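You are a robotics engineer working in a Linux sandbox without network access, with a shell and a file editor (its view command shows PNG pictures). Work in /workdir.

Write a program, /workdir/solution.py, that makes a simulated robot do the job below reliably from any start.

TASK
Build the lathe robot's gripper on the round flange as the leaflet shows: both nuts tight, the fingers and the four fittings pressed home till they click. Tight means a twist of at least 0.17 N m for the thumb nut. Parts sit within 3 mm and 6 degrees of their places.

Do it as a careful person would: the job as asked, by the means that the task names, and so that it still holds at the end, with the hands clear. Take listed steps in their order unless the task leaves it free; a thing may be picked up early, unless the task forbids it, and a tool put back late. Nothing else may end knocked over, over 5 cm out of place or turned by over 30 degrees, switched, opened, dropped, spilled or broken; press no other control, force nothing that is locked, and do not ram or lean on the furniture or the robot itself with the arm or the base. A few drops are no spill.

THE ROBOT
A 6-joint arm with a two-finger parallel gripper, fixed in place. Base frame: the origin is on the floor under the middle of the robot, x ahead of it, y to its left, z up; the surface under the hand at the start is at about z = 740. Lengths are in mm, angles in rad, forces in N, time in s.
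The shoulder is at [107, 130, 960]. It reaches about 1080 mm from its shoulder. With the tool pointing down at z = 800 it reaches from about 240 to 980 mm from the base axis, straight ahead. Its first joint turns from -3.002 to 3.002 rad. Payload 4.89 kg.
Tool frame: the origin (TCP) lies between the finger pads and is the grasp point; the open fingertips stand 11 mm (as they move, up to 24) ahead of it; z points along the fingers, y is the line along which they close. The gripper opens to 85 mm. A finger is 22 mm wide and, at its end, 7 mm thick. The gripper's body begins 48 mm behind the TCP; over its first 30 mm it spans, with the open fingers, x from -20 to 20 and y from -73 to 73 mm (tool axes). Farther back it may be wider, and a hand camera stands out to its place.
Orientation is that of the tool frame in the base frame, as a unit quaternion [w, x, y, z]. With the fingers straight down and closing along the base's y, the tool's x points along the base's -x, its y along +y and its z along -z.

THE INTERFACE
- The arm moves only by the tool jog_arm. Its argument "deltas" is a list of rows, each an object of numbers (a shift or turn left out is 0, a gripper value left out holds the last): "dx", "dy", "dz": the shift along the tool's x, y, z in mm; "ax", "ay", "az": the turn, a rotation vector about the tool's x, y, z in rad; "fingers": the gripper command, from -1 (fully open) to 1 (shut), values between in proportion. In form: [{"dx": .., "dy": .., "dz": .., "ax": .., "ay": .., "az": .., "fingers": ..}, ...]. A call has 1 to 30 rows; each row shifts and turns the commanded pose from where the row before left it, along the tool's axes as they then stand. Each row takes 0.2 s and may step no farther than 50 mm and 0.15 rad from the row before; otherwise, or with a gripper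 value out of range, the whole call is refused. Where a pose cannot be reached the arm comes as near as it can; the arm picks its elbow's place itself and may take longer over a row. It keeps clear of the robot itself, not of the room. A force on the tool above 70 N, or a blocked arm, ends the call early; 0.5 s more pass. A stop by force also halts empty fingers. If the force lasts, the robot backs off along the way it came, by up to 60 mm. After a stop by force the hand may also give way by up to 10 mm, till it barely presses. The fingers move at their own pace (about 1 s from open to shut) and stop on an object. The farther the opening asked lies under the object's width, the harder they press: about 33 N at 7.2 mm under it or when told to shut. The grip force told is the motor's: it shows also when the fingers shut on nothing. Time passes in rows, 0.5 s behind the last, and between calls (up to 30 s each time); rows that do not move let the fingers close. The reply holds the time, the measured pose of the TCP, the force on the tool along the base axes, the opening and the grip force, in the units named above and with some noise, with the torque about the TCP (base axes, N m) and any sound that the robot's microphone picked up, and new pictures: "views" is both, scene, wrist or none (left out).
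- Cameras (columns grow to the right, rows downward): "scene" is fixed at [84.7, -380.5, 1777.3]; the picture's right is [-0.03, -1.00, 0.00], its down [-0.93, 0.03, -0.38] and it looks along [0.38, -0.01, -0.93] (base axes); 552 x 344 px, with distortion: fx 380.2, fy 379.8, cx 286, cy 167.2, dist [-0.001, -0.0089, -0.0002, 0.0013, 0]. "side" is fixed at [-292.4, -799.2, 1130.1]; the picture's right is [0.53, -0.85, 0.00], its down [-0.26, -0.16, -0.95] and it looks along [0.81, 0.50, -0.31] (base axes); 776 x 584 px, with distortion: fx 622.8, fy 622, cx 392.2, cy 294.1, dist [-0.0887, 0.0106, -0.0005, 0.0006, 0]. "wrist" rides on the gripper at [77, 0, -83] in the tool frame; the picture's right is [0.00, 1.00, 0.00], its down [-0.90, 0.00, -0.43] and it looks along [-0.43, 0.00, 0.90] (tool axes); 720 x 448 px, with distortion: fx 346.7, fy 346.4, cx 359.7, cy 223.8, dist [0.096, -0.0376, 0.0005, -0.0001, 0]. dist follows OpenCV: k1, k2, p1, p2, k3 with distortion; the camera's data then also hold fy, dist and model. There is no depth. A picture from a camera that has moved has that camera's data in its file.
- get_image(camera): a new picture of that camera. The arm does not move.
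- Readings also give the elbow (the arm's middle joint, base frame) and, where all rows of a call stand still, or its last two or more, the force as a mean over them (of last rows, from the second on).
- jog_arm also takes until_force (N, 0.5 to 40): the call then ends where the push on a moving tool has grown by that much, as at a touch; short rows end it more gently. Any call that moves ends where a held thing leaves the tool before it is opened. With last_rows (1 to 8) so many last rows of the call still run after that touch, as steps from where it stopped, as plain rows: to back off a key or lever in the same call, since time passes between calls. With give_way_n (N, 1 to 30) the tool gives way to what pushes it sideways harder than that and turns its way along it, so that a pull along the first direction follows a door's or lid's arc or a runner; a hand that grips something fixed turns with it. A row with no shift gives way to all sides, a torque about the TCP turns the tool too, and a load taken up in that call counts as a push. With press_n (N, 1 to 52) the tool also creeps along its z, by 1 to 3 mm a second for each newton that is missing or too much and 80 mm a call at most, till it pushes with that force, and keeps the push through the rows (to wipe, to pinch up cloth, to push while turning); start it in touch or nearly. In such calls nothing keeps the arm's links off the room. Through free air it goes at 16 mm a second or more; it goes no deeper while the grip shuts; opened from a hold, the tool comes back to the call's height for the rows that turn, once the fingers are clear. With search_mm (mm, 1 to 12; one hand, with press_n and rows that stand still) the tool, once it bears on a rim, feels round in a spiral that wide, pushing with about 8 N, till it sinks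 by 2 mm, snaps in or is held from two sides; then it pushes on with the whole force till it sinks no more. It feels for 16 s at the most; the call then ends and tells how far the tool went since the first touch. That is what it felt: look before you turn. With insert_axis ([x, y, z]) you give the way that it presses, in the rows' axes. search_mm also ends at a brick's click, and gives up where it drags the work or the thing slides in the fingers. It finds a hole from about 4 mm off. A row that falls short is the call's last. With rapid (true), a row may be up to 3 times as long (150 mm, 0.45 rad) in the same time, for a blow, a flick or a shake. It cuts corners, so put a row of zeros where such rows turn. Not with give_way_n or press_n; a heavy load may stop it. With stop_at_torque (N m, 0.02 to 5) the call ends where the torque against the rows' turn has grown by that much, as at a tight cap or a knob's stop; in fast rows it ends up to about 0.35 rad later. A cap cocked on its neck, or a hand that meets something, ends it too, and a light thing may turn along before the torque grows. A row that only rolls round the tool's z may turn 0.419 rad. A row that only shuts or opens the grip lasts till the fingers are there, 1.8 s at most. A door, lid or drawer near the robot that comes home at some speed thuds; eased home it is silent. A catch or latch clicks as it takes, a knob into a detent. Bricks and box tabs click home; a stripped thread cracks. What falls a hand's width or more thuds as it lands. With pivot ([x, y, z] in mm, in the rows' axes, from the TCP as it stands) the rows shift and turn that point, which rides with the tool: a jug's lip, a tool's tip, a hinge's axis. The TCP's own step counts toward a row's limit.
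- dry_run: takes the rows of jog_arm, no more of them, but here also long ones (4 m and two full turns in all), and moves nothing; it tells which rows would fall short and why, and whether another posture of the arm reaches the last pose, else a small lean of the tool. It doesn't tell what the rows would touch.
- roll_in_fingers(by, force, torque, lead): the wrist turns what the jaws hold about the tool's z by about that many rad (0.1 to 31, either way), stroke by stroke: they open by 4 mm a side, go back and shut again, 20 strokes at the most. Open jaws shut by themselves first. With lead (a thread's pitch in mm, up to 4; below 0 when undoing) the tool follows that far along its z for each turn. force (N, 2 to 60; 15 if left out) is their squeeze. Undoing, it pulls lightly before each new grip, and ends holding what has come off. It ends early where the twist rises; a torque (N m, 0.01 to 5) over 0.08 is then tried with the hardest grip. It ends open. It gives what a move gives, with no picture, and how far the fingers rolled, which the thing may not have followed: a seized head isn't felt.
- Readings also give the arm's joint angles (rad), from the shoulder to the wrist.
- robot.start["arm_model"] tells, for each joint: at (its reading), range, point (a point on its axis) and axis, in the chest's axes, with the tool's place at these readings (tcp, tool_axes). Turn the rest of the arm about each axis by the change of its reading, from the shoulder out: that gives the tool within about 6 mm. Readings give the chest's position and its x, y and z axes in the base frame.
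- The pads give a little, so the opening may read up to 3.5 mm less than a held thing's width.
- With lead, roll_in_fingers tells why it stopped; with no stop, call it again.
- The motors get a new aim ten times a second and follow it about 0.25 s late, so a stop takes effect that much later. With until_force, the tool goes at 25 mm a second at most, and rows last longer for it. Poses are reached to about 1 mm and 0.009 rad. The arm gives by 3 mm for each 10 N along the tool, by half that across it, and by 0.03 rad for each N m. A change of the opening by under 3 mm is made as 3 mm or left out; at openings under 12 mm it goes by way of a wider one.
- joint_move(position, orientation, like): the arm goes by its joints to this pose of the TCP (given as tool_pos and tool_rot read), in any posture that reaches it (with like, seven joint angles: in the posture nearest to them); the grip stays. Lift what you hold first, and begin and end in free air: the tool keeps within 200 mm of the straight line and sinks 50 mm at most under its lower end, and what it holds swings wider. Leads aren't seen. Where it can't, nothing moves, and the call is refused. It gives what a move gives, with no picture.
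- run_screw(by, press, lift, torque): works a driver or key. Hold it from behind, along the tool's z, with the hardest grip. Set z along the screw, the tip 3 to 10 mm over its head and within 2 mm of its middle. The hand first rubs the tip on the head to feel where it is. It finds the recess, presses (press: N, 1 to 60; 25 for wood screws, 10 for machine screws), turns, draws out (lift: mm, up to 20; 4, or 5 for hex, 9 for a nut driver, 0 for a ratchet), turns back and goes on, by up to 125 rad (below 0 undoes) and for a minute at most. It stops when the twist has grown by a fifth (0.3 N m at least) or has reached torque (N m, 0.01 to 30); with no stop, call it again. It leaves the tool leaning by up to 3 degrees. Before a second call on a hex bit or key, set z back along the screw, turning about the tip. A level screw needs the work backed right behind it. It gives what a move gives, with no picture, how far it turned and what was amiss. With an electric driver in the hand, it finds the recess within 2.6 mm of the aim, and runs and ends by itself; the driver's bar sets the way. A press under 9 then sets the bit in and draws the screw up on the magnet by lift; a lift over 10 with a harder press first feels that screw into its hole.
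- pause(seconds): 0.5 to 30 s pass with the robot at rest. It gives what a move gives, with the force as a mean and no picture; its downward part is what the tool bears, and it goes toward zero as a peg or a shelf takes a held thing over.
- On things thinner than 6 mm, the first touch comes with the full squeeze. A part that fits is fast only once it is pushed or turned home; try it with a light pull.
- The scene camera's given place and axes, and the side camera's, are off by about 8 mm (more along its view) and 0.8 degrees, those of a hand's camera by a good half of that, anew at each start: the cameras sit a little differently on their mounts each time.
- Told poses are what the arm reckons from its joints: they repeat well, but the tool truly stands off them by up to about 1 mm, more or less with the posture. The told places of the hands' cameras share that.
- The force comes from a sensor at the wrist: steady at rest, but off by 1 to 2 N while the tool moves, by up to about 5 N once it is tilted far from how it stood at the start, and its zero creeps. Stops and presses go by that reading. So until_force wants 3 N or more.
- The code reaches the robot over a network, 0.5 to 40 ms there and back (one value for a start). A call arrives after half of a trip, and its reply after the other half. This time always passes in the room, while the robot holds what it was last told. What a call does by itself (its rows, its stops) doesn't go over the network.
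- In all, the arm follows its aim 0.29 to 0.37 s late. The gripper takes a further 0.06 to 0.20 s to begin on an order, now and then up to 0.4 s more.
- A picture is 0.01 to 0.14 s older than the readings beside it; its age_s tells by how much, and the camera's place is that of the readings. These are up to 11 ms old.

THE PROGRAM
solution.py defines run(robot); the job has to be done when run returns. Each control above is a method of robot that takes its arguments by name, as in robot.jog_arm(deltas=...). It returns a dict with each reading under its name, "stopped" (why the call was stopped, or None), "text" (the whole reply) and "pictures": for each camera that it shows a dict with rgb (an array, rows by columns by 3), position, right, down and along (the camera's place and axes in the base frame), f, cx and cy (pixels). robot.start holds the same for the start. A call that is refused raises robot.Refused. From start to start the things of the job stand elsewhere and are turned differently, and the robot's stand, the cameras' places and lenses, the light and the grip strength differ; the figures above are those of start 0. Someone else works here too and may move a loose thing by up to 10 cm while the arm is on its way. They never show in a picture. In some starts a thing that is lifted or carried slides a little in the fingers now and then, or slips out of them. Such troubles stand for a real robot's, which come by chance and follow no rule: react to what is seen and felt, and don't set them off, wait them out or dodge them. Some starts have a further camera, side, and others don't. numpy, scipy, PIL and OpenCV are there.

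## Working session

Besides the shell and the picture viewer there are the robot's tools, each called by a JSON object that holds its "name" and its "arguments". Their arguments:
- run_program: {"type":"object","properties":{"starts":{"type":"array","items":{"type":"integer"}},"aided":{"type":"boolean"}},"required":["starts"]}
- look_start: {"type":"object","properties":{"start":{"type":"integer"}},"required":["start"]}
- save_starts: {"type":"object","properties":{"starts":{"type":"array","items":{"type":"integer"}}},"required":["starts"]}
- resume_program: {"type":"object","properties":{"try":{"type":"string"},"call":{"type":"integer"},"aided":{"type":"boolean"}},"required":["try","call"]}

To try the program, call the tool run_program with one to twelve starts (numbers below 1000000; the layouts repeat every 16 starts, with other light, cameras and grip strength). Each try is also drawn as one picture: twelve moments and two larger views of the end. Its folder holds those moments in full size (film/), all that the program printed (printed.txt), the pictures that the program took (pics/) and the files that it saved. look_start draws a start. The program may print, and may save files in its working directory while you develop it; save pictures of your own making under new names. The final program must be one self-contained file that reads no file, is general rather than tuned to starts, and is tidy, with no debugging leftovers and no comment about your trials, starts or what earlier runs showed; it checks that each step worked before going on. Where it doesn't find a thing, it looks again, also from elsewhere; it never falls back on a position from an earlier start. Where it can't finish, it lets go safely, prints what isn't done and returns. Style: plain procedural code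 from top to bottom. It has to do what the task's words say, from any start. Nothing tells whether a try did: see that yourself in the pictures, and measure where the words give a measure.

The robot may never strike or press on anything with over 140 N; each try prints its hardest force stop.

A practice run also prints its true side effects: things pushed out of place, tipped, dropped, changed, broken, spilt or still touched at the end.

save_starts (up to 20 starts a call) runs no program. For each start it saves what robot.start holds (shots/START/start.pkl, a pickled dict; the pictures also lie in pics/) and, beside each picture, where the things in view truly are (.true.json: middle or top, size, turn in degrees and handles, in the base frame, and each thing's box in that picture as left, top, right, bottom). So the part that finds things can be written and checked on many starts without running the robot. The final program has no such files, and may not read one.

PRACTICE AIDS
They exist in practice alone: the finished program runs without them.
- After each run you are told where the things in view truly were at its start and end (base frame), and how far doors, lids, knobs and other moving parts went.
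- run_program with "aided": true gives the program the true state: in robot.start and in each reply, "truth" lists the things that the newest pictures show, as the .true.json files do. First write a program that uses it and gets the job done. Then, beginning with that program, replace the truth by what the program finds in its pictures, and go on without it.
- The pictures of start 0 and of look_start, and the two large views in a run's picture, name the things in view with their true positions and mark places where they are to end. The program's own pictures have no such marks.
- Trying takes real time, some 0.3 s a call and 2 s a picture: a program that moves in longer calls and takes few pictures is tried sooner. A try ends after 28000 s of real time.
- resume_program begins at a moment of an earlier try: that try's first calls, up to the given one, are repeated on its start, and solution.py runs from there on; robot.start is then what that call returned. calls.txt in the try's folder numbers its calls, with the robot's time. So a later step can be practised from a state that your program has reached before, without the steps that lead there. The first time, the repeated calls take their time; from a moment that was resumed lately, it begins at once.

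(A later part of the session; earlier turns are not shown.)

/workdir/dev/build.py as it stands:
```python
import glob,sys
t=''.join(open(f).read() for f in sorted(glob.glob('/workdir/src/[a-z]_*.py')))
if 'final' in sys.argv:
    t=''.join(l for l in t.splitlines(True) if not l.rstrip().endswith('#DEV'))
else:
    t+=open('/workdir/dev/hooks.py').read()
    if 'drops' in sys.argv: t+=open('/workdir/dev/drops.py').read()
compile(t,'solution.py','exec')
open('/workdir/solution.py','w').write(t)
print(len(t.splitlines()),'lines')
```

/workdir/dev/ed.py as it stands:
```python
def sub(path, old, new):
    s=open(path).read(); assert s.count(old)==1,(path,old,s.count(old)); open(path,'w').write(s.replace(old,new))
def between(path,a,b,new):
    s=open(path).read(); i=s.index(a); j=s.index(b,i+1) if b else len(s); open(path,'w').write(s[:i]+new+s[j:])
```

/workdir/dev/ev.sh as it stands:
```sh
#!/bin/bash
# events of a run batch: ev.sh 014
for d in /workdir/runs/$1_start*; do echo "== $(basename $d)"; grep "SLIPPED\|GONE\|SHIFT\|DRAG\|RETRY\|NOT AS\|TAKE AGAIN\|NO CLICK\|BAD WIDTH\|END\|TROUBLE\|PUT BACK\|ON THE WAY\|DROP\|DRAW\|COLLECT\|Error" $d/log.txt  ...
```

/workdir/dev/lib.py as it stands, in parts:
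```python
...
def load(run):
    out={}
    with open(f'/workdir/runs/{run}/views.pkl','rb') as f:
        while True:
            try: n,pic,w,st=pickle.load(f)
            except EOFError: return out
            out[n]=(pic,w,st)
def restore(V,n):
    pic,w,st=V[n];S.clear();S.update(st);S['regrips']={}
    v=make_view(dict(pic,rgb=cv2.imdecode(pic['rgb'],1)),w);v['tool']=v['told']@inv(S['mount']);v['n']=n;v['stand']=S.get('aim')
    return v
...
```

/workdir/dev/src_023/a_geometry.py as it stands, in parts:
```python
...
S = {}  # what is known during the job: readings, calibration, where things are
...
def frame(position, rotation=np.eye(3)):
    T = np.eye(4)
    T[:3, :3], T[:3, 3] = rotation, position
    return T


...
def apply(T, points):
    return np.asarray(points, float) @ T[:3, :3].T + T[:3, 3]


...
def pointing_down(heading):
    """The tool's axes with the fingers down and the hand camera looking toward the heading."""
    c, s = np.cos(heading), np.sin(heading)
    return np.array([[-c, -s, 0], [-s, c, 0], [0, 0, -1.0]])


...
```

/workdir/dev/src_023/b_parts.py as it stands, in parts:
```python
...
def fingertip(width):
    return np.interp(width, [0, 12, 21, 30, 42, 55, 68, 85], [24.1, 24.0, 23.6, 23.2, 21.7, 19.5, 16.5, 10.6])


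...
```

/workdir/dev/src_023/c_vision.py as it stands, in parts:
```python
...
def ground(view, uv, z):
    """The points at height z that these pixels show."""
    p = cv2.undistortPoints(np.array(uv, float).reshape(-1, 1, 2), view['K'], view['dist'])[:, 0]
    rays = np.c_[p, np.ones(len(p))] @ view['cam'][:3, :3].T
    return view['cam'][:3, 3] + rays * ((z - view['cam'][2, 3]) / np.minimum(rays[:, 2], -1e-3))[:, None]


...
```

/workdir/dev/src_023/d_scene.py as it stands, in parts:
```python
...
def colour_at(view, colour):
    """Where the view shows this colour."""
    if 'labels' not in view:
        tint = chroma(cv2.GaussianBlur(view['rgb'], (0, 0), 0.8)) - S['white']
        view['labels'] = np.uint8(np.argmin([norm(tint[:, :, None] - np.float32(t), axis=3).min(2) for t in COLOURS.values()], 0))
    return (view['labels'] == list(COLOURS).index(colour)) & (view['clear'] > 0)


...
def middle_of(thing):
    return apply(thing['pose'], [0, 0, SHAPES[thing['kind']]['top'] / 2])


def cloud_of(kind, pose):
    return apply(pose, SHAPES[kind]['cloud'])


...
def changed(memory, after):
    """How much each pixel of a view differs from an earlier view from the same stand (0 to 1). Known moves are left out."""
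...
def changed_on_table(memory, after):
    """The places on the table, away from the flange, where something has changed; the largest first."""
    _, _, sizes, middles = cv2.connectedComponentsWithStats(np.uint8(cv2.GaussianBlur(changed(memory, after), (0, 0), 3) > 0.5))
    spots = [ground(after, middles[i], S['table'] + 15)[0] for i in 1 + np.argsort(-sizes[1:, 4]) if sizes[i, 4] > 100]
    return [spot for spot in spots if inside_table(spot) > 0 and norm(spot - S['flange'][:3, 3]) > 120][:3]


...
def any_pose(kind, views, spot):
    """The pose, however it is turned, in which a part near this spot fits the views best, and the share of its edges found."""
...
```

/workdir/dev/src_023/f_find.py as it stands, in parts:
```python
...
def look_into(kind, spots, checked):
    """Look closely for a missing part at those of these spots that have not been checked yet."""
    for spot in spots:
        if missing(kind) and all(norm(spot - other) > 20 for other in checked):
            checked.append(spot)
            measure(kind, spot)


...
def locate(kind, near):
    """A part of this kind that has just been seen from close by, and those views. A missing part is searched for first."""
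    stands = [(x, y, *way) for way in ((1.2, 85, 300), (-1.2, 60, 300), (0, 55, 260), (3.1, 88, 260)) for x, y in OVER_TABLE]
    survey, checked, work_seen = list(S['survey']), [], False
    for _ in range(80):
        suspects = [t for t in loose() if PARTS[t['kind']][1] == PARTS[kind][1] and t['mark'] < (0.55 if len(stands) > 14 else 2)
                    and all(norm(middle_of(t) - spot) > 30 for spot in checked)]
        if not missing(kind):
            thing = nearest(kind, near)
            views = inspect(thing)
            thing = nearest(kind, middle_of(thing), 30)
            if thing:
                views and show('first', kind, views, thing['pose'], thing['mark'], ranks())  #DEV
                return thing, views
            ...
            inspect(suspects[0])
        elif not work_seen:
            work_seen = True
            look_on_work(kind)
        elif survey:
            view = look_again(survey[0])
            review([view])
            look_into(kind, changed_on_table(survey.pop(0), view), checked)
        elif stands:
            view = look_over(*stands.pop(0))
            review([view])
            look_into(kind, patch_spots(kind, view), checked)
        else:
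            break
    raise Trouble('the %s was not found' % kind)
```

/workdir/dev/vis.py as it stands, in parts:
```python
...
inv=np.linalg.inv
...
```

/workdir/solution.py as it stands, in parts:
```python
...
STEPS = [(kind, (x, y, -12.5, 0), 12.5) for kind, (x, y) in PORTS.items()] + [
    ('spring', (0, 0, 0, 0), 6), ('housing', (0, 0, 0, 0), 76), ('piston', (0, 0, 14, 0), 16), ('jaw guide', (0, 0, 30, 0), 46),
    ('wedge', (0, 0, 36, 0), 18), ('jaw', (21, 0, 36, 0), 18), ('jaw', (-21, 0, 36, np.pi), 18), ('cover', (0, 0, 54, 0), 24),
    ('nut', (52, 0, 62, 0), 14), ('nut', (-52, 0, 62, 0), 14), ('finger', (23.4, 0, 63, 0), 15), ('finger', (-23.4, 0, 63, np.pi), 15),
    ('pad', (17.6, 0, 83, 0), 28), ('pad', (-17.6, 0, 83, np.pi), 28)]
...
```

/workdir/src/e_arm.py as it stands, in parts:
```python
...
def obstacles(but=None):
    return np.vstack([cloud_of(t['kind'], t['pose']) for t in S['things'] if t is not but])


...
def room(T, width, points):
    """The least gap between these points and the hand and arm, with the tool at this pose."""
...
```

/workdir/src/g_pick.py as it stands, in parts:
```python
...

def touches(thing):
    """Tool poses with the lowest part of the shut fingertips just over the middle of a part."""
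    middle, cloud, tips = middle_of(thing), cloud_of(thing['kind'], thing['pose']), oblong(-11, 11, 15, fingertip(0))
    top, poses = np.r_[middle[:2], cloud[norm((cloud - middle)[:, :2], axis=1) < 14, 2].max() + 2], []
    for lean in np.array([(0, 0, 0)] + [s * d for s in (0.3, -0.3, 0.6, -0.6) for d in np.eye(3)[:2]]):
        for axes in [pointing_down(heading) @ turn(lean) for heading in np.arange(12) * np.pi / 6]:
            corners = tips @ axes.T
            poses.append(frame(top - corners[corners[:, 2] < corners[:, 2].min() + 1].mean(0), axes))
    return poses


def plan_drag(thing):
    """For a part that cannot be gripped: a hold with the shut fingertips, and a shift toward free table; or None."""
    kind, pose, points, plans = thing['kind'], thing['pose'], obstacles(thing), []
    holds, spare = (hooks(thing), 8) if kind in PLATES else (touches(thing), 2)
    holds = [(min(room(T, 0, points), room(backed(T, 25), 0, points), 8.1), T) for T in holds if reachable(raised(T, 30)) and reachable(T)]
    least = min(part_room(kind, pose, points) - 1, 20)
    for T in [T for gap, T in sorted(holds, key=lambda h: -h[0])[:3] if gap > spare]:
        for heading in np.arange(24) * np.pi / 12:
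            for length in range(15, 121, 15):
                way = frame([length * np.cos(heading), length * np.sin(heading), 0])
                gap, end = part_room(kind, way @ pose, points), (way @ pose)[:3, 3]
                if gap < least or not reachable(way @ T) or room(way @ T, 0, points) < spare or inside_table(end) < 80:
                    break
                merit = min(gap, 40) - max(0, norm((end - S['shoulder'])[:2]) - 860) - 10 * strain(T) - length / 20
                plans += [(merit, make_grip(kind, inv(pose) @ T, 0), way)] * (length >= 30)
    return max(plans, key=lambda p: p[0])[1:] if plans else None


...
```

```bash
cd /workdir; cat > /tmp/e1.py <<'E'
exec(open('dev/ed.py').read())
between('src/g_pick.py','def touches(thing):','def plan_drag(thing):','''def touches(thing):
    """Tool poses with the shut fingertips just over a part's top, at or near its middle."""
    middle, cloud = middle_of(thing)[:2], cloud_of(thing['kind'], thing['pose'])
    height = cloud[norm(cloud[:, :2] - middle, axis=1) < 18, 2].max() + 2 + fingertip(0)
    return [frame([*middle + (x, y), height], pointing_down(heading))
            for x in (0, -5, 5) for y in (0, -5, 5) for heading in np.arange(12) * np.pi / 6]


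''')
sub('src/d_scene.py','''    _, _, sizes, middles = cv2.connectedComponentsWithStats(np.uint8(cv2.GaussianBlur(changed(memory, after), (0, 0), 3) > 0.5))
    spots = [ground(after, middles[i], S['table'] + 15)[0] for i in 1 + np.argsort(-sizes[1:, 4]) if sizes[i, 4] > 100]
''','''    _, labels, sizes, middles = cv2.connectedComponentsWithStats(np.uint8(cv2.GaussianBlur(changed(memory, after), (0, 0), 3) > 0.5))
    spots = [ground(after, middles[i], S['table'] + 15)[0] for i in 1 + np.argsort(-sizes[1:, 4])
             if sizes[i, 4] > 100 and colour_at(after, 'table')[labels == i].mean() < 0.95]
''')
sub('src/f_find.py','''    survey, checked, work_seen = list(S['survey']), [], False
''','''    survey, checked, work_seen = list(S['survey']), [], False
    on_rack = [apply(t['pose'], [x, 0, 32]) for t in S['things'] if t['kind'] == 'rack' for x in np.linspace(-72, 72, 5)]
''')
sub('src/f_find.py','''        elif stands:
''','''        elif on_rack:
            look_into(kind, [on_rack.pop()], checked)
        elif stands:
''')
sub('src/f_find.py','for _ in range(80):','for _ in range(90):')
E
python /tmp/e1.py; cd dev;  cat > t40.py <<'E'
from lib import *
V=load('023_start131'); v=restore(V,117)
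th=[t for t in S['things'] if t.get('stray')][0]
t0=time.time(); p=plan_drag(th); print(time.time()-t0)
F=inv(S['flange'])
print(F@th['pose']@p[0]['tool'], p[0]['reach'], F[:3,:3]@p[1][:3,3], room(th['pose']@p[0]['tool'],0,obstacles(th)))
V=load('023_start137'); views=[restore(V,n) for n in (420,421,422)]
r=[t for t in S['things'] if t['kind']=='rack'][0]; F=inv(S['flange'])
spot=apply(r['pose'],[-72,0,32]); print(apply(F,spot))
pose,found=any_pose('finger',views,spot); print(found,F@pose)
E
OMP_NUM_THREADS=1 python t40.py; grep -n "" ../runs/023_start131/calls.txt | sed -n '1,3p'; grep -c . ../runs/023_start131/calls.txt; grep -n "get_image" ../runs/023_start131/calls.txt | sed -n '115,118p'
```

```text
2.8386387825012207
[[ 0.97 -0.26  0.   -1.06]
 [-0.26 -0.97  0.   51.15]
 [-0.   -0.   -1.   42.48]
 [ 0.    0.    0.    1.  ]] 0.0 [-0.01 90.    0.  ] 4.77405109669618
[312.52  84.49  -4.  ]
0.7001777322527717 [[ -0.54  -0.84   0.   302.71]
 [  0.84  -0.54  -0.    77.33]
 [  0.    -0.     1.   -17.43]
 [  0.     0.     0.     1.  ]]
1:1 4.4 s jog_arm
2:2 4.4 s get_image
3:3 8.3 s jog_arm
498
442:442 717.0 s get_image
444:444 720.8 s get_image
447:447 755.5 s get_image
451:451 762.5 s get_image
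```

```bash
cd /workdir; cat > dev/resume.py <<'E'


# practice only: go on from a saved state
def get_bearings():
    with open('/workdir/runs/%s/views.pkl' % RESUME[0], 'rb') as f:
        while True:
            n, pic, w, st = pickle.load(f)
            if n == RESUME[1]: break
    S.update(st); S['survey'] = []
    del STEPS[RESUME[3]:]
    del STEPS[:RESUME[2]]
def _start_fix(robot):
    return robot
_run = run
def run(robot):
    class R:
        pass
    r = R()
    for k in ('jog_arm', 'get_image', 'roll_in_fingers', 'Refused'): setattr(r, k, getattr(robot, k))
    r.start = dict(robot.jog_arm(deltas=[dict()], views='wrist'))
    r.start['arm_model'] = dict(point=[[0, 0, 0]]); r.start.setdefault('chest position', [0, 0, 0])
    _run(r)
E
python dev/build.py; cat dev/resume.py >> solution.py; echo "RESUME=('023_start131',117,8,11)" >> solution.py
```

```text
1931 lines
```

{"name": "resume_program", "arguments": {"try": "023_start131", "call": 447}}

```text
start 131: the program ran to its end; ended at 1136 s after 213 calls; force stops 0; side effects: none; picture: runs/024_start131/film.png
truly, at the start (base frame, mm): coil spring middle [547.0, -152.0, 747.0], turned 147.0 degrees; cylinder housing middle [755.0, 29.0, 755.0], turned 85.0 degrees; piston middle [483.0, -197.0, 758.0], turned 81.0 degrees; jaw guide middle [688.0, -185.0, 752.0], turned -33.0 degrees; brass wedge middle [822.0, -134.0, 748.0], turned 78.0 degrees; cover plate middle [911.0, -237.0, 744.0], turned 126.0 degrees; sliding jaw middle [566.0, -450.0, 761.0], turned -124.0 degrees; grip pad middle [238.0, -601.0, 756.0], turned -44.0 degrees; sliding jaw middle [169.0, -531.0, 761.0], turned -41.0 degrees; grip pad middle [289.0, -382.0, 756.0], turned 99.0 degrees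; gripper finger middle [343.0, -253.0, 764.0], turned 107.0 degrees; thumb nut middle [418.0, -379.0, 756.0], turned 173.0 degrees; gripper finger middle [468.0, -630.0, 764.0], turned -116.0 degrees; thumb nut middle [464.0, -423.0, 756.0], turned -41.0 degrees; red air valve middle [746.0, -388.0, 760.0], turned -104.0 degrees; brass nozzle middle [465.0, -560.0, 784.0], turned -135.0 degrees
truly, at the end (base frame, mm): coil spring middle [558.0, -346.0, 783.0], turned 177.0 degrees; cylinder housing middle [558.0, -346.0, 791.0], turned 45.0 degrees; piston middle [558.0, -346.0, 808.0], turned 81.0 degrees; jaw guide middle [559.0, -346.0, 818.0], turned -135.0 degrees; brass wedge middle [559.0, -346.0, 820.0], turned -135.0 degrees; cover plate middle [911.0, -237.0, 744.0], turned 126.0 degrees; sliding jaw middle [544.0, -360.0, 833.0], turned -135.0 degrees; grip pad middle [238.0, -601.0, 756.0], turned -44.0 degrees; sliding jaw middle [574.0, -330.0, 833.0], turned 45.0 degrees; grip pad middle [289.0, -382.0, 756.0], turned 99.0 degrees; gripper finger middle [343.0, -253.0, 764.0], turned 107.0 degrees; thumb nut middle [418.0, -379.0, 756.0], turned 173.0 degrees; gripper finger middle [468.0, -630.0, 764.0], turned -116.0 degrees; thumb nut middle [464.0, -423.0, 756.0], turned -41.0 degrees; red air valve middle [499.0, -332.0, 783.0], turned -104.0 degrees; brass nozzle middle [618.0, -360.0, 802.0], turned -120.0 degrees
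The gripper is built.
```

```bash
cd /workdir; grep -v "^thing\|^photo" runs/024_start131/log.txt | sed -n '/DRAG/,/SHIFT/p' | cut -c1-140 | head -60; bash dev/ev.sh 024; python dev/build.py
```

```text
DRAG wedge [ 77.94 -45.     0.  ]
    812.1 [ 592.3 -373.1  884.4] [-0.3, 0.5, -0.8] 0.0  
    813.5 [ 594.7 -381.2  884.4] [-0.6, 0.5, -0.1] 0.0  
    814.6 [ 594.5 -381.2  843.2] [0.3, 0.4, -0.3] 0.0  
  # last wedge 7 [-1.41 44.04 16.68] -147.6 found 0.74 0.9
    815.6 [ 595.  -380.4  821.6] [0.0, 0.4, 0.8] 0.0  
    816.4 [ 595.8 -380.8  823. ] [-0.5, 0.4, 0.4] 0.0  
    817.2 [ 596.  -380.7  819.2] [-0.5, 0.3, -0.3] 0.0  
    819.9 [ 595.8 -380.7  815.9] [-1.5, 0.6, 4.3] 0.0  
    824.1 [ 673.4 -425.3  813.2] [-0.6, -0.3, 0.6] 0.0  
    824.9 [ 673.1 -425.2  842.7] [-0.1, 0.1, -0.2] 0.0  
SHIFT wedge 24.0 [-246.63  -13.83  -24.29] -0.22 [39.97 37.44]
== 024_start131
DRAG wedge [ 77.94 -45. 0. ];SHIFT wedge 24.0 [-246.63 -13.83 -24.29] -0.22 [39.97 37.44];BAD WIDTH 0.0;GONE wedge;SHIFT wedge 24.0 [-240. -10. -20.3] -1.0 [0.86 0.81];SHIFT wedge 24.0 [-233.37 -6.17 -24.29] -0.22 [30.01 47.44];SHIFT wedge 23.62 [-240. -10. -36.] 1.0 [30.01 60. ];END 1135.7 real 746 rss 339
1931 lines
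```

{"name": "run_program", "arguments": {"starts": [144,145,146,147,148,149,150,151]}}

```text
start 144: the program ran to its end; ended at 1383 s after 649 calls; force stops 0; side effects: none; picture: runs/025_start144/film.png
truly, at the start (base frame, mm): coil spring middle [528.0, -79.0, 747.0], turned -7.0 degrees; cylinder housing middle [425.0, -221.0, 755.0], turned -149.0 degrees; piston middle [775.0, -152.0, 758.0], turned -176.0 degrees; jaw guide middle [615.0, -212.0, 752.0], turned 60.0 degrees; brass wedge middle [757.0, -221.0, 748.0], turned 81.0 degrees; cover plate middle [652.0, 4.0, 744.0], turned -56.0 degrees; sliding jaw middle [592.0, -337.0, 761.0], turned 31.0 degrees; grip pad middle [361.0, -371.0, 756.0], turned 38.0 degrees; sliding jaw middle [309.0, -510.0, 761.0], turned -20.0 degrees; grip pad middle [127.0, -534.0, 756.0], turned -129.0 degrees; gripper finger middle [400.0, -697.0, 764.0], turned 105.0 degrees; thumb nut middle [410.0, -419.0, 756.0], turned 38.0 degrees; gripper finger middle [330.0, -695.0, 764.0], turned -152.0 degrees; thumb nut middle [224.0, -561.0, 756.0], turned -13.0 degrees; red air valve middle [407.0, -607.0, 760.0], turned -120.0 degrees; brass nozzle middle [394.0, -560.0, 784.0], turned -135.0 degrees
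truly, at the end (base frame, mm): coil spring middle [488.0, -347.0, 783.0], turned -50.0 degrees; cylinder housing middle [488.0, -346.0, 791.0], turned 45.0 degrees; piston middle [488.0, -346.0, 808.0], turned 155.0 degrees; jaw guide middle [488.0, -346.0, 818.0], turned -135.0 degrees; brass wedge middle [488.0, -346.0, 820.0], turned 45.0 degrees; cover plate middle [488.0, -346.0, 834.0], turned -135.0 degrees; sliding jaw middle [472.0, -361.0, 833.0], turned -135.0 degrees; grip pad middle [475.0, -359.0, 874.0], turned -135.0 degrees; sliding jaw middle [503.0, -332.0, 833.0], turned 45.0 degrees; grip pad middle [500.0, -335.0, 874.0], turned 45.0 degrees; gripper finger middle [471.0, -363.0, 862.0], turned -135.0 degrees; thumb nut middle [451.0, -383.0, 854.0], turned -141.0 degrees; gripper finger middle [504.0, -331.0, 862.0], turned 45.0 degrees; thumb nut middle [525.0, -310.0, 854.0], turned -70.0 degrees; red air valve middle [429.0, -332.0, 783.0], turned -118.0 degrees; brass nozzle middle [547.0, -360.0, 802.0], turned -104.0 degrees
The gripper is built.

start 145: the program ran to its end; ended at 1284 s after 629 calls; force stops 0; side effects: none; picture: runs/025_start145/film.png
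truly, at the start (base frame, mm): coil spring middle [647.0, -321.0, 747.0], turned -129.0 degrees; cylinder housing middle [640.0, -144.0, 755.0], turned 178.0 degrees; piston middle [842.0, -281.0, 758.0], turned 1.0 degrees; jaw guide middle [435.0, -229.0, 752.0], turned 3.0 degrees; brass wedge middle [706.0, -51.0, 748.0], turned 46.0 degrees; cover plate middle [838.0, -180.0, 744.0], turned 41.0 degrees; sliding jaw middle [495.0, -621.0, 761.0], turned 138.0 degrees; grip pad middle [590.0, -493.0, 756.0], turned -171.0 degrees; sliding jaw middle [286.0, -579.0, 761.0], turned 94.0 degrees; grip pad middle [223.0, -380.0, 756.0], turned 126.0 degrees; gripper finger middle [373.0, -400.0, 764.0], turned -66.0 degrees; thumb nut middle [300.0, -700.0, 756.0], turned -137.0 degrees; gripper finger middle [526.0, -713.0, 764.0], turned -43.0 degrees; thumb nut middle [139.0, -544.0, 756.0], turned -39.0 degrees; red air valve middle [436.0, -360.0, 760.0], turned -56.0 degrees; brass nozzle middle [430.0, -596.0, 784.0], turned -135.0 degrees
truly, at the end (base frame, mm): coil spring middle [523.0, -382.0, 783.0], turned -98.0 degrees; cylinder housing middle [523.0, -381.0, 791.0], turned 45.0 degrees; piston middle [523.0, -381.0, 808.0], turned -11.0 degrees; jaw guide middle [524.0, -381.0, 818.0], turned -135.0 degrees; brass wedge middle [524.0, -381.0, 820.0], turned -135.0 degrees; cover plate middle [523.0, -381.0, 834.0], turned -135.0 degrees; sliding jaw middle [509.0, -396.0, 833.0], turned -135.0 degrees; grip pad middle [512.0, -393.0, 874.0], turned -135.0 degrees; sliding jaw middle [539.0, -366.0, 833.0], turned 45.0 degrees; grip pad middle [536.0, -368.0, 874.0], turned 45.0 degrees; gripper finger middle [508.0, -397.0, 862.0], turned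 -135.0 degrees; thumb nut middle [487.0, -418.0, 854.0], turned 154.0 degrees; gripper finger middle [540.0, -364.0, 862.0], turned 45.0 degrees; thumb nut middle [560.0, -345.0, 854.0], turned -98.0 degrees; red air valve middle [464.0, -368.0, 783.0], turned -99.0 degrees; brass nozzle middle [583.0, -396.0, 802.0], turned -105.0 degrees
The gripper is built.

start 146: the program ran to its end; ended at 1458 s after 748 calls; force stops 0; side effects: none; picture: runs/025_start146/film.png
truly, at the start (base frame, mm): coil spring middle [960.0, -294.0, 747.0], turned -51.0 degrees; cylinder housing middle [596.0, -162.0, 755.0], turned 61.0 degrees; piston middle [821.0, -172.0, 758.0], turned 171.0 degrees; jaw guide middle [446.0, -312.0, 752.0], turned -153.0 degrees; brass wedge middle [779.0, -342.0, 748.0], turned 22.0 degrees; cover plate middle [681.0, -294.0, 744.0], turned -129.0 degrees; sliding jaw middle [334.0, -620.0, 761.0], turned 138.0 degrees; grip pad middle [610.0, -752.0, 756.0], turned 5.0 degrees; sliding jaw middle [476.0, -533.0, 761.0], turned -176.0 degrees; grip pad middle [243.0, -572.0, 756.0], turned 78.0 degrees; gripper finger middle [648.0, -505.0, 764.0], turned -7.0 degrees; thumb nut middle [543.0, -529.0, 756.0], turned 168.0 degrees; gripper finger middle [414.0, -433.0, 764.0], turned 131.0 degrees; thumb nut middle [263.0, -699.0, 756.0], turned 30.0 degrees; red air valve middle [542.0, -262.0, 760.0], turned 92.0 degrees; brass nozzle middle [465.0, -631.0, 784.0], turned -135.0 degrees
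truly, at the end (base frame, mm): coil spring middle [558.0, -417.0, 783.0], turned -120.0 degrees; cylinder housing middle [559.0, -417.0, 791.0], turned 45.0 degrees; piston middle [558.0, -417.0, 808.0], turned 143.0 degrees; jaw guide middle [558.0, -417.0, 818.0], turned 45.0 degrees; brass wedge middle [558.0, -418.0, 820.0], turned -135.0 degrees; cover plate middle [558.0, -417.0, 834.0], turned -136.0 degrees; sliding jaw middle [572.0, -403.0, 833.0], turned 45.0 degrees; grip pad middle [570.0, -406.0, 874.0], turned 45.0 degrees; sliding jaw middle [543.0, -432.0, 833.0], turned -135.0 degrees; grip pad middle [545.0, -429.0, 874.0], turned -136.0 degrees; gripper finger middle [541.0, -433.0, 862.0], turned -135.0 degrees; thumb nut middle [522.0, -454.0, 854.0], turned 135.0 degrees; gripper finger middle [574.0, -402.0, 862.0], turned 45.0 degrees; thumb nut middle [595.0, -380.0, 854.0], turned -36.0 degrees; red air valve middle [499.0, -403.0, 783.0], turned 77.0 degrees; brass nozzle middle [618.0, -431.0, 802.0], turned -104.0 degrees
The gripper is built.

start 147: the program ran to its end; ended at 1244 s after 615 calls; force stops 0; side effects: none; picture: runs/025_start147/film.png
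truly, at the start (base frame, mm): coil spring middle [547.0, -152.0, 747.0], turned 147.0 degrees; cylinder housing middle [755.0, 29.0, 755.0], turned 85.0 degrees; piston middle [483.0, -197.0, 758.0], turned 81.0 degrees; jaw guide middle [688.0, -185.0, 752.0], turned -33.0 degrees; brass wedge middle [822.0, -134.0, 748.0], turned 78.0 degrees; cover plate middle [911.0, -237.0, 744.0], turned 126.0 degrees; sliding jaw middle [566.0, -450.0, 761.0], turned -124.0 degrees; grip pad middle [238.0, -601.0, 756.0], turned -44.0 degrees; sliding jaw middle [169.0, -531.0, 761.0], turned -41.0 degrees; grip pad middle [289.0, -382.0, 756.0], turned 99.0 degrees; gripper finger middle [343.0, -253.0, 764.0], turned 107.0 degrees; thumb nut middle [418.0, -379.0, 756.0], turned 173.0 degrees; gripper finger middle [468.0, -630.0, 764.0], turned -116.0 degrees; thumb nut middle [464.0, -423.0, 756.0], turned -41.0 degrees; red air valve middle [746.0, -388.0, 760.0], turned -104.0 degrees; brass nozzle middle [465.0, -560.0, 784.0], turned -135.0 degrees
truly, at the end (base frame, mm): coil spring middle [558.0, -346.0, 783.0], turned 175.0 degrees; cylinder housing middle [559.0, -346.0, 791.0], turned 45.0 degrees; piston middle [559.0, -346.0, 808.0], turned 81.0 degrees; jaw guide middle [559.0, -346.0, 818.0], turned -135.0 degrees; brass wedge middle [559.0, -346.0, 820.0], turned 45.0 degrees; cover plate middle [559.0, -346.0, 834.0], turned 45.0 degrees; sliding jaw middle [544.0, -361.0, 833.0], turned -135.0 degrees; grip pad middle [572.0, -333.0, 874.0], turned 44.0 degrees; sliding jaw middle [574.0, -331.0, 833.0], turned 46.0 degrees; grip pad middle [547.0, -358.0, 874.0], turned -136.0 degrees; gripper finger middle [543.0, -362.0, 862.0], turned -135.0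 degrees; thumb nut middle [596.0, -309.0, 854.0], turned -127.0 degrees; gripper finger middle [576.0, -329.0, 862.0], turned 46.0 degrees; thumb nut middle [522.0, -383.0, 854.0], turned -87.0 degrees; red air valve middle [499.0, -332.0, 783.0], turned -105.0 degrees; brass nozzle middle [618.0, -360.0, 802.0], turned -120.0 degrees
The gripper is built.

start 148: the program ran to its end; ended at 1801 s after 903 calls; force stops 0; side effects: none; picture: runs/025_start148/film.png
truly, at the start (base frame, mm): coil spring middle [710.0, -284.0, 747.0], turned -114.0 degrees; cylinder housing middle [967.0, -155.0, 755.0], turned -159.0 degrees; piston middle [829.0, -160.0, 758.0], turned 154.0 degrees; jaw guide middle [840.0, -347.0, 752.0], turned -81.0 degrees; brass wedge middle [894.0, -97.0, 748.0], turned 92.0 degrees; cover plate middle [586.0, -341.0, 744.0], turned 8.0 degrees; sliding jaw middle [534.0, -801.0, 761.0], turned 52.0 degrees; grip pad middle [467.0, -734.0, 756.0], turned -151.0 degrees; sliding jaw middle [364.0, -581.0, 761.0], turned 138.0 degrees; grip pad middle [691.0, -626.0, 756.0], turned -157.0 degrees; gripper finger middle [730.0, -186.0, 764.0], turned -149.0 degrees; thumb nut middle [402.0, -618.0, 756.0], turned 150.0 degrees; gripper finger middle [480.0, -548.0, 764.0], turned 171.0 degrees; thumb nut middle [478.0, -427.0, 756.0], turned -68.0 degrees; red air valve middle [649.0, -799.0, 760.0], turned 60.0 degrees; brass nozzle middle [607.0, -631.0, 784.0], turned -135.0 degrees
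truly, at the end (base frame, mm): coil spring middle [700.0, -417.0, 783.0], turned -69.0 degrees; cylinder housing middle [700.0, -417.0, 791.0], turned -135.0 degrees; piston middle [700.0, -417.0, 808.0], turned 127.0 degrees; jaw guide middle [700.0, -417.0, 818.0], turned 45.0 degrees; brass wedge middle [699.0, -417.0, 820.0], turned -135.0 degrees; cover plate middle [700.0, -417.0, 834.0], turned -135.0 degrees; sliding jaw middle [714.0, -403.0, 833.0], turned 45.0 degrees; grip pad middle [711.0, -406.0, 874.0], turned 44.0 degrees; sliding jaw middle [684.0, -432.0, 833.0], turned -135.0 degrees; grip pad middle [687.0, -429.0, 874.0], turned -135.0 degrees; gripper finger middle [715.0, -402.0, 862.0], turned 45.0 degrees; thumb nut middle [737.0, -380.0, 854.0], turned -137.0 degrees; gripper finger middle [683.0, -433.0, 862.0], turned -135.0 degrees; thumb nut middle [663.0, -454.0, 854.0], turned -163.0 degrees; red air valve middle [641.0, -403.0, 783.0], turned 74.0 degrees; brass nozzle middle [760.0, -431.0, 802.0], turned -120.0 degrees
The gripper is built.

start 149: the program ran to its end; ended at 1327 s after 659 calls; force stops 0; side effects: none; picture: runs/025_start149/film.png
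truly, at the start (base frame, mm): coil spring middle [776.0, -172.0, 747.0], turned -41.0 degrees; cylinder housing middle [497.0, -182.0, 755.0], turned -178.0 degrees; piston middle [813.0, -109.0, 758.0], turned 99.0 degrees; jaw guide middle [606.0, 10.0, 752.0], turned -49.0 degrees; brass wedge middle [683.0, -117.0, 748.0], turned 63.0 degrees; cover plate middle [645.0, -289.0, 744.0], turned 86.0 degrees; sliding jaw middle [273.0, -370.0, 761.0], turned -150.0 degrees; grip pad middle [386.0, -351.0, 756.0], turned 118.0 degrees; sliding jaw middle [151.0, -587.0, 761.0], turned -70.0 degrees; grip pad middle [345.0, -408.0, 756.0], turned 80.0 degrees; gripper finger middle [566.0, -433.0, 764.0], turned 47.0 degrees; thumb nut middle [405.0, -478.0, 756.0], turned 56.0 degrees; gripper finger middle [295.0, -427.0, 764.0], turned 65.0 degrees; thumb nut middle [239.0, -573.0, 756.0], turned -82.0 degrees; red air valve middle [612.0, -400.0, 760.0], turned 95.0 degrees; brass nozzle middle [394.0, -560.0, 784.0], turned -135.0 degrees
truly, at the end (base frame, mm): coil spring middle [488.0, -347.0, 783.0], turned -87.0 degrees; cylinder housing middle [488.0, -346.0, 791.0], turned 45.0 degrees; piston middle [488.0, -346.0, 808.0], turned 55.0 degrees; jaw guide middle [488.0, -346.0, 818.0], turned -135.0 degrees; brass wedge middle [488.0, -346.0, 820.0], turned -135.0 degrees; cover plate middle [487.0, -346.0, 834.0], turned 45.0 degrees; sliding jaw middle [473.0, -361.0, 833.0], turned -135.0 degrees; grip pad middle [500.0, -333.0, 874.0], turned 45.0 degrees; sliding jaw middle [503.0, -330.0, 833.0], turned 45.0 degrees; grip pad middle [475.0, -358.0, 874.0], turned -136.0 degrees; gripper finger middle [505.0, -329.0, 862.0], turned 45.0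 degrees; thumb nut middle [451.0, -383.0, 854.0], turned -38.0 degrees; gripper finger middle [471.0, -363.0, 862.0], turned -135.0 degrees; thumb nut middle [525.0, -310.0, 854.0], turned -139.0 degrees; red air valve middle [429.0, -332.0, 783.0], turned 82.0 degrees; brass nozzle middle [547.0, -360.0, 802.0], turned -104.0 degrees
The gripper is built.

start 150: the program ran to its end; ended at 1263 s after 648 calls; force stops 0; side effects: none; picture: runs/025_start150/film.png
truly, at the start (base frame, mm): coil spring middle [705.0, -401.0, 747.0], turned 67.0 degrees; cylinder housing middle [734.0, -260.0, 755.0], turned 9.0 degrees; piston middle [1025.0, -276.0, 758.0], turned -56.0 degrees; jaw guide middle [945.0, -111.0, 752.0], turned 130.0 degrees; brass wedge middle [846.0, -111.0, 748.0], turned 26.0 degrees; cover plate middle [868.0, -385.0, 744.0], turned 170.0 degrees; sliding jaw middle [536.0, -722.0, 761.0], turned 13.0 degrees; grip pad middle [471.0, -615.0, 756.0], turned -65.0 degrees; sliding jaw middle [607.0, -609.0, 761.0], turned -108.0 degrees; grip pad middle [564.0, -561.0, 756.0], turned -74.0 degrees; gripper finger middle [452.0, -331.0, 764.0], turned -29.0 degrees; thumb nut middle [585.0, -655.0, 756.0], turned -78.0 degrees; gripper finger middle [754.0, -487.0, 764.0], turned -40.0 degrees; thumb nut middle [444.0, -491.0, 756.0], turned -141.0 degrees; red air valve middle [642.0, -320.0, 760.0], turned -177.0 degrees; brass nozzle middle [501.0, -666.0, 784.0], turned -135.0 degrees
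truly, at the end (base frame, mm): coil spring middle [594.0, -452.0, 783.0], turned 126.0 degrees; cylinder housing middle [595.0, -452.0, 791.0], turned -135.0 degrees; piston middle [595.0, -452.0, 808.0], turned -86.0 degrees; jaw guide middle [594.0, -452.0, 818.0], turned 45.0 degrees; brass wedge middle [595.0, -451.0, 820.0], turned -135.0 degrees; cover plate middle [594.0, -452.0, 834.0], turned 45.0 degrees; sliding jaw middle [609.0, -436.0, 833.0], turned 45.0 degrees; grip pad middle [581.0, -465.0, 874.0], turned -136.0 degrees; sliding jaw middle [579.0, -467.0, 833.0], turned -135.0 degrees; grip pad middle [606.0, -439.0, 874.0], turned 45.0 degrees; gripper finger middle [611.0, -435.0, 862.0], turned 45.0 degrees; thumb nut middle [631.0, -416.0, 854.0], turned -166.0 degrees; gripper finger middle [578.0, -469.0, 862.0], turned -135.0 degrees; thumb nut middle [557.0, -489.0, 854.0], turned 115.0 degrees; red air valve middle [535.0, -438.0, 783.0], turned 169.0 degrees; brass nozzle middle [654.0, -466.0, 802.0], turned -120.0 degrees
The gripper is built.

start 151: the program ran to its end; ended at 1286 s after 620 calls; force stops 0; side effects: none; picture: runs/025_start151/film.png
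truly, at the start (base frame, mm): coil spring middle [706.0, -270.0, 747.0], turned 41.0 degrees; cylinder housing middle [1023.0, -275.0, 755.0], turned 87.0 degrees; piston middle [668.0, -210.0, 758.0], turned 132.0 degrees; jaw guide middle [812.0, 62.0, 752.0], turned 94.0 degrees; brass wedge middle [909.0, -82.0, 748.0], turned 87.0 degrees; cover plate middle [726.0, -83.0, 744.0], turned 17.0 degrees; sliding jaw middle [479.0, -375.0, 761.0], turned -73.0 degrees; grip pad middle [625.0, -501.0, 756.0], turned 99.0 degrees; sliding jaw middle [438.0, -328.0, 761.0], turned -119.0 degrees; grip pad middle [372.0, -358.0, 756.0], turned -107.0 degrees; gripper finger middle [494.0, -148.0, 764.0], turned -126.0 degrees; thumb nut middle [540.0, -647.0, 756.0], turned -167.0 degrees; gripper finger middle [313.0, -626.0, 764.0], turned 101.0 degrees; thumb nut middle [309.0, -370.0, 756.0], turned 30.0 degrees; red air valve middle [593.0, -465.0, 760.0], turned 98.0 degrees; brass nozzle middle [500.0, -525.0, 784.0], turned -135.0 degrees
truly, at the end (base frame, mm): coil spring middle [594.0, -311.0, 783.0], turned -168.0 degrees; cylinder housing middle [595.0, -311.0, 791.0], turned -135.0 degrees; piston middle [594.0, -311.0, 808.0], turned 148.0 degrees; jaw guide middle [594.0, -311.0, 818.0], turned -135.0 degrees; brass wedge middle [594.0, -311.0, 820.0], turned -135.0 degrees; cover plate middle [594.0, -311.0, 834.0], turned 45.0 degrees; sliding jaw middle [579.0, -326.0, 833.0], turned -135.0 degrees; grip pad middle [582.0, -323.0, 874.0], turned -135.0 degrees; sliding jaw middle [609.0, -295.0, 833.0], turned 45.0 degrees; grip pad middle [607.0, -298.0, 874.0], turned 45.0 degrees; gripper finger middle [577.0, -327.0, 862.0], turned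 -135.0 degrees; thumb nut middle [631.0, -274.0, 854.0], turned -104.0 degrees; gripper finger middle [611.0, -294.0, 862.0], turned 45.0 degrees; thumb nut middle [557.0, -348.0, 854.0], turned -46.0 degrees; red air valve middle [535.0, -297.0, 783.0], turned 99.0 degrees; brass nozzle middle [653.0, -325.0, 802.0], turned -120.0 degrees
The gripper is built.
```

```bash
cd /workdir; bash dev/ev.sh 025 | cut -c1-900
```

```text
== 025_start144
SLIPPED jaw guide [-122.01 -2.32 103.4 ] [-184.88 -5.12 -36. ];END 1382.5 real 1301 rss 342
== 025_start145
SHIFT finger 28.0 [480. 70. -36.] 1.0 [10.03 10.03];END 1284.4 real 1166 rss 341
== 025_start146
SHIFT spring 21.04 [-480. -70. -36.] 1.0 [10.03 10.03];GONE spring;SLIPPED spring [-59.47 -9.31 104.1 ] [-480.52 -70.31 -36. ];SLIPPED wedge [-174.59 86.51 -5.9 ] [-208.44 102.5 -36. ];SHIFT pad 26.0 [460. 30. -36.] 1.0 [10.03 10.03];SLIPPED pad [450.52 39.19 -5.41] [200.3 273.67 -36. ];SHIFT pad 18.3 [460. 30. -36.] 1.0 [50. 40.01];END 1458.3 real 1353 rss 363
== 025_start147
NOT AS IT WAS cover;GONE cover;END 1243.7 real 1058 rss 338
== 025_start148
SHIFT red valve 15.95 [500. -50. -36.] 1.0 [20.02 20.02];SHIFT housing 56.0 [500. -50. -36.] 1.0 [10.03 10.03];SLIPPED wedge [-362.46 -90.62 -5.81] [-363.24 -89.54 -36. ];SLIPPED wedge [-216. -56.15 -6.2 ] [-359.88 -93.1 -36. ];SHIFT wedge 15.7 [-343.93 -143.2 -24. ] 0.0 [0.81 0.81];SHIFT wedge 23.62 [-340. -150. -36.] 1.0 [30.01 60. ];SHIFT jaw 13.9 [500. -50. -36.] 1.0 [10.03 10.03];SLIPPED jaw [ 85.9 -9.92 103.3 ] [499.2 -49.22 -36. ];SHIFT jaw 24.0 [482.02 -39.64 -23.7 ] 0.0 [9.9 0.81];DRAW OUT 1.42;SHIFT jaw 24.0 [500. -50. -36.] 1.0 [50. 40.01];DRAW OUT 3.47;SLIPPED cover [ 0.6 -0.63 102.5 ] [ 27.81 -137.64 -36. ];DRAG cover [21.21 21.21 0. ];SHIFT cover 56.0 [-340. -150.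 -36.] 1.0 [35.09 30.01];END 1800.7 real 1734 rss 417
== 025_start149
NOT AS IT WAS jaw;GONE jaw;SHIFT finger 28.0 [-240. 70. -36.] 1.0 [0.81 0.81];SHIFT pad 26.0 [ 260. -150. -36.] 1.0 [10.03 10.03];END 1327.3 real 1135 rss 341
== 025_start150
SHIFT piston 9.97 [-260. -50. -36.] 1.0 [20.02 20.02];SHIFT pad 26.0 [ 200. -130. -36.] 1.0 [0.81 0.81];END 1262.8 real 1175 rss 334
== 025_start151
DRAG housing [-103.92 60. 0. ];END 1285.6 real 1082 rss 339
```

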